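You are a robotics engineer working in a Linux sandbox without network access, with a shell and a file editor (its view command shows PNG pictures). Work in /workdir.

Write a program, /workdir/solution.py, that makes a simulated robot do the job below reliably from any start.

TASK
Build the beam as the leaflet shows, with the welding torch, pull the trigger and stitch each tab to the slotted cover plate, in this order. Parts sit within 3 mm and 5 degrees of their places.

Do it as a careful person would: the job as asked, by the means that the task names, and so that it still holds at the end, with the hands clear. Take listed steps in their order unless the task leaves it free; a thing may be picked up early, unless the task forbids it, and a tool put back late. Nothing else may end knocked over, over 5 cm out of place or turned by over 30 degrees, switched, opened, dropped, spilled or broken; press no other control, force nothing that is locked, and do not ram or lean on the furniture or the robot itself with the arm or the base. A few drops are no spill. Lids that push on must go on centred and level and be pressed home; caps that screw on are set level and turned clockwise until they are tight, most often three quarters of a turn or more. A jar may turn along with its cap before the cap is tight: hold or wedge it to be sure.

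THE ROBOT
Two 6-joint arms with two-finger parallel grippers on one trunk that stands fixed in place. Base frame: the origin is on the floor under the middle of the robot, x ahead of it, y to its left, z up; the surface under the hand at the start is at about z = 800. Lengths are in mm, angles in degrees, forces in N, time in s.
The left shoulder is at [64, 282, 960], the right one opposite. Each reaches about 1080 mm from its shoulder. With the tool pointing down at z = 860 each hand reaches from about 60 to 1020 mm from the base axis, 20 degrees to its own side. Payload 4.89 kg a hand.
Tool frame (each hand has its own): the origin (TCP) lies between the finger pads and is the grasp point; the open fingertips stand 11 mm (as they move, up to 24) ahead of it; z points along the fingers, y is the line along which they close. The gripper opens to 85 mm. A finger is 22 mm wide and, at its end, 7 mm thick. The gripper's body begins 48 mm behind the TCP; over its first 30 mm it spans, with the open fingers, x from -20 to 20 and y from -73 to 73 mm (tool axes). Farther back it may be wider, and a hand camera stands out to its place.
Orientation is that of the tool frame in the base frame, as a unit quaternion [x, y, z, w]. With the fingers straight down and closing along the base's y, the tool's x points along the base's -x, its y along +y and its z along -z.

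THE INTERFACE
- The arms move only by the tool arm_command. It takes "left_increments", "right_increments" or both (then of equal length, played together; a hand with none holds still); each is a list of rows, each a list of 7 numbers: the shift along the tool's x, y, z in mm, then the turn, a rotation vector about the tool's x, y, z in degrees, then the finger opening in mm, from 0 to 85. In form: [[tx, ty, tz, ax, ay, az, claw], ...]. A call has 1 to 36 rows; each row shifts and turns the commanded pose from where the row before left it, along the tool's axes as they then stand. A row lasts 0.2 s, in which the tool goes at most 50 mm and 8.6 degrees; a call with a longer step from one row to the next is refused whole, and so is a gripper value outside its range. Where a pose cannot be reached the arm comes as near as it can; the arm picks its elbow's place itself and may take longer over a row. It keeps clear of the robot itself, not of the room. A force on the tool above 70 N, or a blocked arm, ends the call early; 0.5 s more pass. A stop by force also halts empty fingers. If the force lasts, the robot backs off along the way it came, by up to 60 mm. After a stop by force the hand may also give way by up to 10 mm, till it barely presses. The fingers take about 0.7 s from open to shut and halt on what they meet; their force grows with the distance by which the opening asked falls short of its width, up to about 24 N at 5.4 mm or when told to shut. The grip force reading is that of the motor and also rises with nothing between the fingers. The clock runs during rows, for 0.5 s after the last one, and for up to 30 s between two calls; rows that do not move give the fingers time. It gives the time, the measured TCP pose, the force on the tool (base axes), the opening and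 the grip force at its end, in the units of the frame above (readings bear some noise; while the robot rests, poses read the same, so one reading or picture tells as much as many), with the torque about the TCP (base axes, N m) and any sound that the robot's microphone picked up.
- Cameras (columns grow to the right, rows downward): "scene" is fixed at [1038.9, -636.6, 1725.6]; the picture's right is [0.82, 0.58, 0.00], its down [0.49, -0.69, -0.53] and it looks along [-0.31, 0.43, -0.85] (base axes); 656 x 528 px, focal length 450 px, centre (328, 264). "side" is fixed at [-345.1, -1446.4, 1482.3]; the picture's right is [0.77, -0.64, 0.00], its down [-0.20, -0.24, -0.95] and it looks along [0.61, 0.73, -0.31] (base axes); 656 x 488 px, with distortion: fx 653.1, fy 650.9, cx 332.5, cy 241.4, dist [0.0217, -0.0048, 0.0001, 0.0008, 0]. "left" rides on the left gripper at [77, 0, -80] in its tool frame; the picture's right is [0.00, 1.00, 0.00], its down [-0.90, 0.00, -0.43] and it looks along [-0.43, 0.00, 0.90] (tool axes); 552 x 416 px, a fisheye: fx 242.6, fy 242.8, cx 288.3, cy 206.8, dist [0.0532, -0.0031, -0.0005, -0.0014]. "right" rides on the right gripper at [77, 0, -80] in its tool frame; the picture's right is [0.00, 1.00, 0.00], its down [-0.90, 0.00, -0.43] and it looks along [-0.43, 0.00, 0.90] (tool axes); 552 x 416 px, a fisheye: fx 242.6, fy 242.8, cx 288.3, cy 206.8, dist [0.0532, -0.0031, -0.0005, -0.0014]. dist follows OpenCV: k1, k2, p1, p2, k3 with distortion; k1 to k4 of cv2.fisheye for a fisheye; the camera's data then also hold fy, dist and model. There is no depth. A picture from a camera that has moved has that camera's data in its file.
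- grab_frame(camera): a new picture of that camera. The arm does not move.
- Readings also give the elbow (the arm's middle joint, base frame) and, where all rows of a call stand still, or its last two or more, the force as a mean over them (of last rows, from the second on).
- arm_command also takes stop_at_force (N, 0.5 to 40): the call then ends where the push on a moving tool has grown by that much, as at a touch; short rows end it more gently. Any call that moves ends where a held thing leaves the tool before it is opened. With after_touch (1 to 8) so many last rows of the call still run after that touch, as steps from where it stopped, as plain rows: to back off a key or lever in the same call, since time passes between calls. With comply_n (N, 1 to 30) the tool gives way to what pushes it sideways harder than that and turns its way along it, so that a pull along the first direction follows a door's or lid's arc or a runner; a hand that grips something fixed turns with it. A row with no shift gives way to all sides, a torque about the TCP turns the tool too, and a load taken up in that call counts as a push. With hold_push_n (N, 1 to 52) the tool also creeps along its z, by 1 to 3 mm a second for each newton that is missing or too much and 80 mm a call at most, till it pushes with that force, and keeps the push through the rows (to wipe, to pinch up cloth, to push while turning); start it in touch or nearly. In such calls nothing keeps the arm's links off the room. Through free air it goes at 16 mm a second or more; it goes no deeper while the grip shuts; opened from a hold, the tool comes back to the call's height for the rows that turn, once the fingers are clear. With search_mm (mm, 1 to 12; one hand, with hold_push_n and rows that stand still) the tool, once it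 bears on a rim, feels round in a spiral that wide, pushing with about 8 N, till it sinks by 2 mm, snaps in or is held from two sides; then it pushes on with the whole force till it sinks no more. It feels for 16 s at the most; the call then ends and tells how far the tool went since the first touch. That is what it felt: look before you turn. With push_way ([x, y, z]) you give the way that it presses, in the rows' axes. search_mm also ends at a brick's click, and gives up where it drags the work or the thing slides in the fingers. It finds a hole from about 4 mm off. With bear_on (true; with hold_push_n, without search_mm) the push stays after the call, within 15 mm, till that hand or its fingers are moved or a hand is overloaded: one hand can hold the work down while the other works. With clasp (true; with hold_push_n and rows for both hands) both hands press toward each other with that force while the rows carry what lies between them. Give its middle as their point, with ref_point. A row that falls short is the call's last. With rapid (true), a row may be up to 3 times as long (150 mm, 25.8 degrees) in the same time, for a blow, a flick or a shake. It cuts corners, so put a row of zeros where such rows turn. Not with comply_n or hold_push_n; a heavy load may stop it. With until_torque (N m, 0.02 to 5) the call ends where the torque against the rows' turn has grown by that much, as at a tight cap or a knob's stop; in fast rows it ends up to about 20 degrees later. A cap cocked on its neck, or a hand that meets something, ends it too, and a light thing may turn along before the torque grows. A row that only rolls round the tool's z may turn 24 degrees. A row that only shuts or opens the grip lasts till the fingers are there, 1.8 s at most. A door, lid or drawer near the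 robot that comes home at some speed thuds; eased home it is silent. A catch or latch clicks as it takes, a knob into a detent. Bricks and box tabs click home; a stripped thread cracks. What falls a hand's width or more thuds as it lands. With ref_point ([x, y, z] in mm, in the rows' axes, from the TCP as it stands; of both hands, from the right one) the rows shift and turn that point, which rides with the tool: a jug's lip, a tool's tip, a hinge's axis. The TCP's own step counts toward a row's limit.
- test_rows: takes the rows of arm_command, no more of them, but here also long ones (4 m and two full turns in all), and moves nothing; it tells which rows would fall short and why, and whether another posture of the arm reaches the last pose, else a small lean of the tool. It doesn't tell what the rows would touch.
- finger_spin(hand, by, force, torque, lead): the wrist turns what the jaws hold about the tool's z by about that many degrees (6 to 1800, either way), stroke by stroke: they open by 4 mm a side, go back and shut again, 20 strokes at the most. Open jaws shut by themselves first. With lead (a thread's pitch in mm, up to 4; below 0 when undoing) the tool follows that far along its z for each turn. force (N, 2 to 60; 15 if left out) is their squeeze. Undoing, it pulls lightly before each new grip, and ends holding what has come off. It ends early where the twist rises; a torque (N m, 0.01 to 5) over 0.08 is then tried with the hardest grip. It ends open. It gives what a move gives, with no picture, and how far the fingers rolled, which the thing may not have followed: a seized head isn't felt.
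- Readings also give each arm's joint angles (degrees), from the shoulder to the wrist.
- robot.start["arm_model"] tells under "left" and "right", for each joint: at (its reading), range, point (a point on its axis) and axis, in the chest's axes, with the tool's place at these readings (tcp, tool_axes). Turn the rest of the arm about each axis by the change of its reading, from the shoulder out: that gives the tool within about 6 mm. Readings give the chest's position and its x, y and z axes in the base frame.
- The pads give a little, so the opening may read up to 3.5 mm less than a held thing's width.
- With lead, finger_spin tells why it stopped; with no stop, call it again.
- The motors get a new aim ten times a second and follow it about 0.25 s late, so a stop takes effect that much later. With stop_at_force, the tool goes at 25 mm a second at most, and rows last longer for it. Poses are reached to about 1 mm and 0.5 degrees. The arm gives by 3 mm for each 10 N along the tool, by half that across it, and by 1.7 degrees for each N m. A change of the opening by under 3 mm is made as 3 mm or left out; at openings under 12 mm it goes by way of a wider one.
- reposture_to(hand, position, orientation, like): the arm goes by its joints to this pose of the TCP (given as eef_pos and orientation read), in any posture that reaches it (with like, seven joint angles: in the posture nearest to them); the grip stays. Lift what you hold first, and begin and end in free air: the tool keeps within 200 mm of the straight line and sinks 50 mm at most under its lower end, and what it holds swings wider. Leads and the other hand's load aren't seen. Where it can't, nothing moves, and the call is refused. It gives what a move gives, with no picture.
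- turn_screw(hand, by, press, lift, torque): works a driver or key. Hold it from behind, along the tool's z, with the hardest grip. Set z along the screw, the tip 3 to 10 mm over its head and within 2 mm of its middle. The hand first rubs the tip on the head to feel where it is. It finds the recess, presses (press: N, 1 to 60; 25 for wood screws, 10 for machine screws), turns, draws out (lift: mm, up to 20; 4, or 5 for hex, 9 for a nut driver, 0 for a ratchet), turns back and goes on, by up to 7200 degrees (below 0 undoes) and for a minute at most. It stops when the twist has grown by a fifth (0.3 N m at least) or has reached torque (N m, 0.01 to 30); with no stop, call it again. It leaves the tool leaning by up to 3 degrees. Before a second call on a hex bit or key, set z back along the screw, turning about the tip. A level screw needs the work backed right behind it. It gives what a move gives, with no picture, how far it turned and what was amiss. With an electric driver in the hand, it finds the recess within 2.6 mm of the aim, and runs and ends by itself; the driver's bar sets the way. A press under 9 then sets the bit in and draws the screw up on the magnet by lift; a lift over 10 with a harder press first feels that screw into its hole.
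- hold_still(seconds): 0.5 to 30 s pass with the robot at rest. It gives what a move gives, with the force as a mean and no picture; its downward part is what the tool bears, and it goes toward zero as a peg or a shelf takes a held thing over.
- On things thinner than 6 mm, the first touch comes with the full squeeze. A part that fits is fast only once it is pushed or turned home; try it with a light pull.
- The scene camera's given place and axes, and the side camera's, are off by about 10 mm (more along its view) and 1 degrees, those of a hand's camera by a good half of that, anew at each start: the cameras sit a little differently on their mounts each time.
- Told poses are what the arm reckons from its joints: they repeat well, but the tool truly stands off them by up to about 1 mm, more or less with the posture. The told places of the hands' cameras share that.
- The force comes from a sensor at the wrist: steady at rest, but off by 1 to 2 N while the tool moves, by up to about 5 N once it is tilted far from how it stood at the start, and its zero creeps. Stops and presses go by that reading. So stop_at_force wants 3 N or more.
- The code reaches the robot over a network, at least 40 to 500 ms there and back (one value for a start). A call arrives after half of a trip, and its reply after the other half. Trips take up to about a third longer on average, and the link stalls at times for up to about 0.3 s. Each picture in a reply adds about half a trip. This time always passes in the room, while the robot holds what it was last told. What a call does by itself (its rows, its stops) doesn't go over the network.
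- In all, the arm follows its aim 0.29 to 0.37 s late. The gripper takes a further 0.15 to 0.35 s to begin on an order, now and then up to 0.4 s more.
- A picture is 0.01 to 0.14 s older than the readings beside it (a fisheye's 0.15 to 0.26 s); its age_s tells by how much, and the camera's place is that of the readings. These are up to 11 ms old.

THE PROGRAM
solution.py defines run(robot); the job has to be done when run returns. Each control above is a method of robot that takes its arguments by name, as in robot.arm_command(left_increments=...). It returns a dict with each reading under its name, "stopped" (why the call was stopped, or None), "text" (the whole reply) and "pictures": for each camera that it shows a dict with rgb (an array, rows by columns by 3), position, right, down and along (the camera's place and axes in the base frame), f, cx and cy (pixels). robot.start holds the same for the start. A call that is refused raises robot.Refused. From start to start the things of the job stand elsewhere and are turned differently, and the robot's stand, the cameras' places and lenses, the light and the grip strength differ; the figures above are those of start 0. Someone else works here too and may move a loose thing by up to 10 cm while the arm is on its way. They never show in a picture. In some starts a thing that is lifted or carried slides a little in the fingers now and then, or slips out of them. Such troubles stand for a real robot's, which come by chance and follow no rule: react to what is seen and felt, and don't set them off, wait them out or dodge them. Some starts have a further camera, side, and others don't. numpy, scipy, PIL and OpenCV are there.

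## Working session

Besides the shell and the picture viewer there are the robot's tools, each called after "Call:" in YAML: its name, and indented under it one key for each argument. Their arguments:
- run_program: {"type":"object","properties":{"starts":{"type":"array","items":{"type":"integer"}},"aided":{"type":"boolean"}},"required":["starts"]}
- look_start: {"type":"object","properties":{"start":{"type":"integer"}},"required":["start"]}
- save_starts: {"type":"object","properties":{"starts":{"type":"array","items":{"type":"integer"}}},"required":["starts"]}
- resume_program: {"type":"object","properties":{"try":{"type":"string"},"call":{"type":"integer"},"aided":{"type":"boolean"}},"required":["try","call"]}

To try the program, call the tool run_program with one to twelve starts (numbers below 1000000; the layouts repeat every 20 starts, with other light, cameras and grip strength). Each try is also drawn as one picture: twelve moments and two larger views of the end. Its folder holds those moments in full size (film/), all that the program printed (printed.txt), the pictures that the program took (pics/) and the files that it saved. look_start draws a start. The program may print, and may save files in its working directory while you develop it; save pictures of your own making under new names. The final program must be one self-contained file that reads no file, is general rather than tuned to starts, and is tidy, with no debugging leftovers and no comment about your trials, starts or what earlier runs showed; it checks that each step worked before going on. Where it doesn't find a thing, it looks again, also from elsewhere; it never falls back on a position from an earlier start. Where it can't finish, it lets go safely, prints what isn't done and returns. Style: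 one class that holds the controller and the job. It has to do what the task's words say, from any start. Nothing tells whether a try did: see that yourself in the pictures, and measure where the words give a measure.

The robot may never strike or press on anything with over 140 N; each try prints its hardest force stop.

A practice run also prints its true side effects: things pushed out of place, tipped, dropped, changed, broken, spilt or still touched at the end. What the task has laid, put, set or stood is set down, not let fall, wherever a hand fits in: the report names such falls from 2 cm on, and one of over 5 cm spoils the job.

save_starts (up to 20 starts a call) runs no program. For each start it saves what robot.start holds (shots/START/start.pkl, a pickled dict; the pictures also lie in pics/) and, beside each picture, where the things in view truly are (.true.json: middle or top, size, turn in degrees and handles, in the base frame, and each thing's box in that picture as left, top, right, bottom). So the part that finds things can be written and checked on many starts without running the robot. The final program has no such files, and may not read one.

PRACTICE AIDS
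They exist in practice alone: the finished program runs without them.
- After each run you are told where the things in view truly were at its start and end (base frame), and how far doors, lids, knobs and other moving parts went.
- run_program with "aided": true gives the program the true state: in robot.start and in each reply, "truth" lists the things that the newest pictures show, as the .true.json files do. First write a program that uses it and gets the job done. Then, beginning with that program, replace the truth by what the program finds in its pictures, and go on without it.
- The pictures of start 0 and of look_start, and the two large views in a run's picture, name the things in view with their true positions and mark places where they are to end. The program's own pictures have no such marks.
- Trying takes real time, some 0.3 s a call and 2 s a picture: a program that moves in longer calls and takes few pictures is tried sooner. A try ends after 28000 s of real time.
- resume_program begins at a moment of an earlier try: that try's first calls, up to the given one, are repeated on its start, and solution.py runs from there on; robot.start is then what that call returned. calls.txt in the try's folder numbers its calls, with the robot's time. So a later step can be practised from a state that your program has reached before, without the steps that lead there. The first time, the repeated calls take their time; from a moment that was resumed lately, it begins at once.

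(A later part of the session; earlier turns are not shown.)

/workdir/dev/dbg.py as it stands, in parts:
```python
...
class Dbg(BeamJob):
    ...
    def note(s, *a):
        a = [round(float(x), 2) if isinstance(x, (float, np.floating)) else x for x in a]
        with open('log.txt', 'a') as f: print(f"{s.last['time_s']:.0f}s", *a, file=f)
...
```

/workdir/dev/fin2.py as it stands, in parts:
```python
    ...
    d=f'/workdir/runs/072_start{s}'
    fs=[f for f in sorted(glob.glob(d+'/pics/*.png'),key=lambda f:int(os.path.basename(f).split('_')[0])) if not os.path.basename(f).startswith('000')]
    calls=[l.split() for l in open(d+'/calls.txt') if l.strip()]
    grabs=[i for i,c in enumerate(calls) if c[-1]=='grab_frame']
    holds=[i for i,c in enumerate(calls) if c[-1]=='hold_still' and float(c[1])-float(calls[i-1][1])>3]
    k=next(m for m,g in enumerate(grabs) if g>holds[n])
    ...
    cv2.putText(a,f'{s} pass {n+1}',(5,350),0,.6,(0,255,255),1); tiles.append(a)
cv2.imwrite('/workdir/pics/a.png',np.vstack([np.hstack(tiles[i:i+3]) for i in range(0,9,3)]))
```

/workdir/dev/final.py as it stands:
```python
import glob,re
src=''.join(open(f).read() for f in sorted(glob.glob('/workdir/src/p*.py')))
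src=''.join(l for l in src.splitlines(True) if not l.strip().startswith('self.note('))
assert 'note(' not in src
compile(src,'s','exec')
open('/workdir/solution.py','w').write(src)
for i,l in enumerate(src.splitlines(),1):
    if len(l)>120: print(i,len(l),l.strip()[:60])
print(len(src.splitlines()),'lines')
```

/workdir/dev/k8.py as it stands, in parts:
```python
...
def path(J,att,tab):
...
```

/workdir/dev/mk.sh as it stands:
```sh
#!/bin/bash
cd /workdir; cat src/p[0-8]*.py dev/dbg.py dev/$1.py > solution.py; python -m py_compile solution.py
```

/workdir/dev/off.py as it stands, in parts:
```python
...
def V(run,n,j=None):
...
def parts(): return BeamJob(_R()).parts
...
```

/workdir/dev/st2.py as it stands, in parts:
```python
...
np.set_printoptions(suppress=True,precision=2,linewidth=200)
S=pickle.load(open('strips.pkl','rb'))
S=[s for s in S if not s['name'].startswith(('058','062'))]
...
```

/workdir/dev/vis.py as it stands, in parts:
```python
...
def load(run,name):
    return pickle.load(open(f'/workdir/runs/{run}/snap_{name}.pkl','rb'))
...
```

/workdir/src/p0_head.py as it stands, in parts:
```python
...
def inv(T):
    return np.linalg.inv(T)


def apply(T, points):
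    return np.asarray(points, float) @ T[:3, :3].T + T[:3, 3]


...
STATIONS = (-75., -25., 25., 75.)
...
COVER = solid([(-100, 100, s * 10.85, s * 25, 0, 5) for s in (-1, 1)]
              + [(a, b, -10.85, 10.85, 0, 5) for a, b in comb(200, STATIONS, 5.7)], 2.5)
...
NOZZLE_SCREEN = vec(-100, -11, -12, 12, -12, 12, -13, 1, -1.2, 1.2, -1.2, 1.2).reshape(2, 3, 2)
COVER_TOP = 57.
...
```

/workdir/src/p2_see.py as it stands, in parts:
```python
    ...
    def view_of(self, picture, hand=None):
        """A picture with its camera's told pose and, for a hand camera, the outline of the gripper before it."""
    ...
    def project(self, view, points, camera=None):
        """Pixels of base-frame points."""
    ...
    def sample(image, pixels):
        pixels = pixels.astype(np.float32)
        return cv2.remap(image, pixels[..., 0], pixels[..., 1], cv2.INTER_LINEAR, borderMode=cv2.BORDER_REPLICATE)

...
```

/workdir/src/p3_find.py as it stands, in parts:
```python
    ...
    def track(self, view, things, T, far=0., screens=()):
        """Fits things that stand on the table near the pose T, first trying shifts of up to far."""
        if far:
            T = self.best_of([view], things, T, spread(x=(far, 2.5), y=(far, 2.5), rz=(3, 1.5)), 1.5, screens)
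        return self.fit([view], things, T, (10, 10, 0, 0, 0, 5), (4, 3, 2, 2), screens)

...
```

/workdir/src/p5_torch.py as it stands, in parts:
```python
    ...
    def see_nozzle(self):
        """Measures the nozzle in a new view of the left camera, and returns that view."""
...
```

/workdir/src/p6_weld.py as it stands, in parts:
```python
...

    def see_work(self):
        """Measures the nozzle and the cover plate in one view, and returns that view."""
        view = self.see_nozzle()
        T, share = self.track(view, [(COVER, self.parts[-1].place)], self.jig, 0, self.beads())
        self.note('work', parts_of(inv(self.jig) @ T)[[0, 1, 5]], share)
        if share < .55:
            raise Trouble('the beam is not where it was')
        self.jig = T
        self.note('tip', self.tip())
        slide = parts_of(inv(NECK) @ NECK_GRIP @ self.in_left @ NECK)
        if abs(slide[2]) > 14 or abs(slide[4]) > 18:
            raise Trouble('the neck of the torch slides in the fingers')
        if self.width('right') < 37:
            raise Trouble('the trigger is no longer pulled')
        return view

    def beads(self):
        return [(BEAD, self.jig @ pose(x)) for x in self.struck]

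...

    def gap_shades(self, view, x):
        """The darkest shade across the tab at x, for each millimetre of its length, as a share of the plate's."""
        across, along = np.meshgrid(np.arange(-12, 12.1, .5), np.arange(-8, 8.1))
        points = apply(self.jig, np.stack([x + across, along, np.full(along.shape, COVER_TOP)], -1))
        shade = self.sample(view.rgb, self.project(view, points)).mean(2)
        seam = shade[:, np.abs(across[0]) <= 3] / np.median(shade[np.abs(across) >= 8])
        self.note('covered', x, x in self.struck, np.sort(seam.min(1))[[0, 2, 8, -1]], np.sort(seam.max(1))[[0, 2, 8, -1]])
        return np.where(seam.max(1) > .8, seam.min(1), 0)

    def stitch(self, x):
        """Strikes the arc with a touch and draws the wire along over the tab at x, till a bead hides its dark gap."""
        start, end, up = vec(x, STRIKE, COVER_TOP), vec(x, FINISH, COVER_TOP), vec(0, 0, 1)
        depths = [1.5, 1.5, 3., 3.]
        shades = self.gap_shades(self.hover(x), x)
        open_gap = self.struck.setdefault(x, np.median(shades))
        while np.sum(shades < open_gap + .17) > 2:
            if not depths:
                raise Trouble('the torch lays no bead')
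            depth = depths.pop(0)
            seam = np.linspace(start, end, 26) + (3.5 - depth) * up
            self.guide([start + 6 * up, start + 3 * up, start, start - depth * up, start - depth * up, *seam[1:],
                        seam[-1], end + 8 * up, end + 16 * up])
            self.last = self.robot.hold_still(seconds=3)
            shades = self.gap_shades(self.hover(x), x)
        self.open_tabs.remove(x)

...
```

```bash
cd /workdir/dev; cat > st3.py <<'E'
from off import *
import json,os
S=[s for s in pickle.load(open('strips.pkl','rb')) if not s['name'].startswith(('058','062'))]
A=np.arange(-12,12.1,.25); L=np.arange(-18,20.1,.25)
for st in (64,70):
    d=f'/workdir/runs/072_start{st}'
    fs=[f for f in sorted(glob.glob(d+'/pics/*.png'),key=lambda f:int(os.path.basename(f).split('_')[0])) if not os.path.basename(f).startswith('000')]
    calls=[l.split() for l in open(d+'/calls.txt') if l.strip()]
    grabs=[i for i,c in enumerate(calls) if c[-1]=='grab_frame']
    holds=[i for i,c in enumerate(calls) if c[-1]=='hold_still' and float(c[1])-float(calls[i-1][1])>3]
    n=[int(l.split()[2]) for l in open(f'/workdir/runs/073_start{st}/log.txt') if ' pic ' in l and 'see_work' in l][-1]
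    j,v0=V(f'073_start{st}',n); j.note=lambda *a:None; j.picture=lambda h:v0; j.struck={}; v0=j.see_nozzle()
    noz=inv(v0.told)@v0.screens[-1][1]
    for k,g in enumerate(grabs):
        if holds[0]-3<g<holds[-1]+4:
            c=json.load(open(fs[k][:-3]+'json')); c['rgb']=np.array(Image.open(fs[k]).convert('RGB')); v=j.view_of(c); v.hand='left'
            v.screens=[(NOZZLE_SCREEN,v.told@noz)]
            off=apply(inv(j.jig),v.told[:3,3])[0]-apply(inv(j.jig),v0.told[:3,3])[0]-75
            x=min(STATIONS,key=lambda s:abs(s-off)); done=any(0<g-h<3 for h in holds)
            j.struck={s:0 for s in STATIONS if s>x or (s==x and done)}
            T,share=j.track(v,[(COVER,j.parts[-1].place)],j.jig,0,j.beads())
            across,along=np.meshgrid(A,L); P=apply(T,np.stack([x+across,along,np.full(along.shape,COVER_TOP)],-1))
            S.append(dict(name=f'072_{st}',n=g,x=x,done=done,rgb=j.sample(v.rgb,j.project(v,P)),share=share))
def rows(s):
    g=s['rgb'].mean(2)[np.isin(L,np.arange(-8,8.1))][:,::2]; a=A[::2]
    return g/np.median(g[:,np.abs(a)>=8]),a
for w in (3,2.5):
  for k in (1,3,4,5,6,7,8):
    f=lambda g,a:np.sort(g[:,np.abs(a)<=w],1)[:,:k].mean(1)
    base={(s['name'],s['x']):np.median(f(*rows(s))) for s in S if not s['done']}
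    d=sorted((round(float(np.sort(f(*rows(s)))[2]-base[s['name'],s['x']]),2),s['name'][:3]+'/'+s['name'][-2:],s['x']) for s in S if s['done'] and (s['name'],s['x']) in base)
    do=np.array([np.sort(f(*rows(s)))[-3]-base[s['name'],s['x']] for s in S if not s['done']])
    print(w,k,'open',round(do.max(),2),d[:5],d[len(d)//2][0])
tiles=[]
for s in S:
    if s['name'].startswith('072'):
        im=s['rgb']/np.median(s['rgb'][:,np.r_[0:16,-16:0]].mean(2))*.45
        im=cv2.resize((255*np.clip(im,0,1)**.8).astype(np.uint8)[...,::-1],None,fx=1.6,fy=1.6)
        cv2.putText(im,f"{s['name']} {s['x']:.0f} {s['share']:.2f}",(2,12),0,.45,(0,255,255),1); tiles.append(im)
while len(tiles)%10: tiles.append(tiles[0]*0)
cv2.imwrite('/workdir/pics/a.png',np.vstack([np.hstack(tiles[i:i+10]) for i in range(0,len(tiles),10)]))
pickle.dump(S,open('strips2.pkl','wb'))
E
python st3.py
```

```text
3 1 open 0.09 [(-0.38, '072/70', -75.0), (0.02, '072/64', 75.0), (0.03, '072/64', 75.0), (0.04, '072/70', -75.0), (0.14, '071/54', 75.0)] 0.49
3 3 open 0.09 [(-0.29, '072/70', -75.0), (0.04, '072/70', -75.0), (0.05, '072/64', 75.0), (0.13, '072/64', 75.0), (0.22, '071/53', 75.0)] 0.51
3 4 open 0.09 [(-0.23, '072/70', -75.0), (0.04, '072/70', -75.0), (0.12, '072/64', 75.0), (0.17, '072/64', 75.0), (0.25, '071/53', 75.0)] 0.5
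3 5 open 0.09 [(-0.19, '072/70', -75.0), (0.05, '072/70', -75.0), (0.18, '072/64', 75.0), (0.2, '072/64', 75.0), (0.28, '071/54', 75.0)] 0.5
3 6 open 0.12 [(-0.17, '072/70', -75.0), (0.06, '072/70', -75.0), (0.23, '072/64', 75.0), (0.24, '072/64', 75.0), (0.26, '064/31', 25.0)] 0.49
3 7 open 0.15 [(-0.14, '072/70', -75.0), (0.07, '072/70', -75.0), (0.22, '064/31', 25.0), (0.23, '072/64', 75.0), (0.24, '072/64', 75.0)] 0.49
3 8 open 0.17 [(-0.12, '072/70', -75.0), (0.07, '072/70', -75.0), (0.2, '064/31', 25.0), (0.22, '072/64', 75.0), (0.22, '072/64', 75.0)] 0.48
2.5 1 open 0.07 [(-0.33, '072/70', -75.0), (0.05, '072/64', 75.0), (0.05, '072/70', -75.0), (0.17, '072/64', 75.0), (0.26, '071/53', 75.0)] 0.59
2.5 3 open 0.09 [(-0.18, '072/70', -75.0), (0.07, '072/70', -75.0), (0.16, '072/64', 75.0), (0.26, '072/64', 75.0), (0.36, '071/53', -75.0)] 0.63
2.5 4 open 0.1 [(-0.15, '072/70', -75.0), (0.09, '072/70', -75.0), (0.25, '072/64', 75.0), (0.28, '072/64', 75.0), (0.35, '064/35', -75.0)] 0.61
2.5 5 open 0.17 [(-0.12, '072/70', -75.0), (0.09, '072/70', -75.0), (0.27, '072/64', 75.0), (0.3, '072/64', 75.0), (0.34, '064/35', -75.0)] 0.59
2.5 6 open 0.2 [(-0.1, '072/70', -75.0), (0.09, '072/70', -75.0), (0.26, '072/64', 75.0), (0.28, '072/64', 75.0), (0.32, '064/31', 25.0)] 0.58
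2.5 7 open 0.22 [(-0.08, '072/70', -75.0), (0.1, '072/70', -75.0), (0.27, '072/64', 75.0), (0.28, '064/31', 25.0), (0.28, '072/64', 75.0)] 0.55
2.5 8 open 0.23 [(-0.05, '072/70', -75.0), (0.09, '072/70', -75.0), (0.24, '064/31', 25.0), (0.24, '072/64', 75.0), (0.26, '072/64', 75.0)] 0.5
```

View /workdir/pics/a.png

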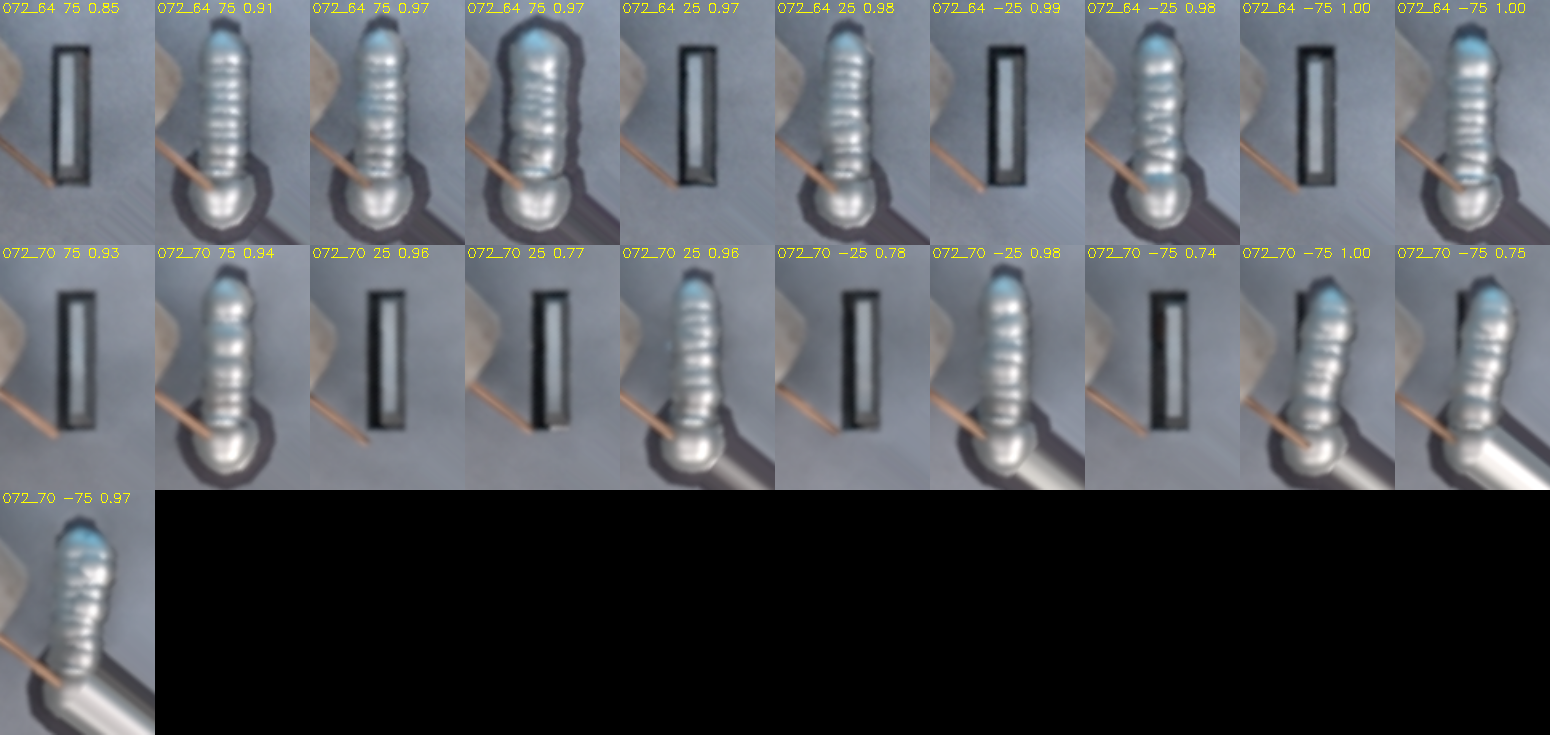

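```bash
cd /workdir; python - <<'E'
p='src/p6_weld.py'
s=open(p).read()
old=s[s.index('    def gap_shades'):s.index('    def stitch(self')]
new='''    def gap_shades(self, view, x):
        """The shade of the darkest 2 mm across the slot at x, for each millimetre of its tab, over the plate's."""
        across, along = np.meshgrid(np.arange(-12, 12.1, .5), np.arange(-8, 8.1))
        points = apply(self.jig, np.stack([x + across, along, np.full(along.shape, COVER_TOP)], -1))
        shade = self.sample(view.rgb, self.project(view, points)).mean(2)
        seam = np.sort(shade[:, np.abs(across[0]) <= 2.5], axis=1) / np.median(shade[np.abs(across) >= 8])
        self.note('covered', x, x in self.struck, np.sort(seam[:, :4].mean(1))[[0, 2, 8, -1]], np.sort(seam.max(1))[[0, 2, 8, -1]])
        return np.where(seam[:, -1] > .8, seam[:, :4].mean(1), 0)

'''
open(p,'w').write(s.replace(old,new))
E
python dev/final.py; dev/mk.sh full; cd dev; python - <<'E'
import pickle,numpy as np
S=pickle.load(open('strips2.pkl','rb'))
A=np.arange(-12,12.1,.25); L=np.arange(-18,20.1,.25)
def f(s):
    g=s['rgb'].mean(2)[np.isin(L,np.arange(-8,8.1))][:,::2]; a=A[::2]
    seam=np.sort(g[:,np.abs(a)<=2.5],1)/np.median(g[:,np.abs(a)>=8]); return np.where(seam[:,-1]>.8,seam[:,:4].mean(1),0), np.sort(seam[:,-1])[2]
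base={(s['name'],s['x']):np.median(f(s)[0]) for s in S if not s['done']}
print([(s['name'],s['x'],s['done']) for s in S if (s['name'],s['x']) in base and (np.sum(f(s)[0]<base[s['name'],s['x']]+.17)>2)==s['done']])
print(np.sort([f(s)[1] for s in S if s['done']])[:5], np.sort(list(base.values()))[[0,1,-2,-1]])
E
```

```text
1276 lines
[('072_70', -75.0, True), ('072_70', -75.0, True)]
[1.0345225 1.150504  1.1537478 1.1751633 1.1855868] [0.11677448 0.12800655 0.49329504 0.7354928 ]
```

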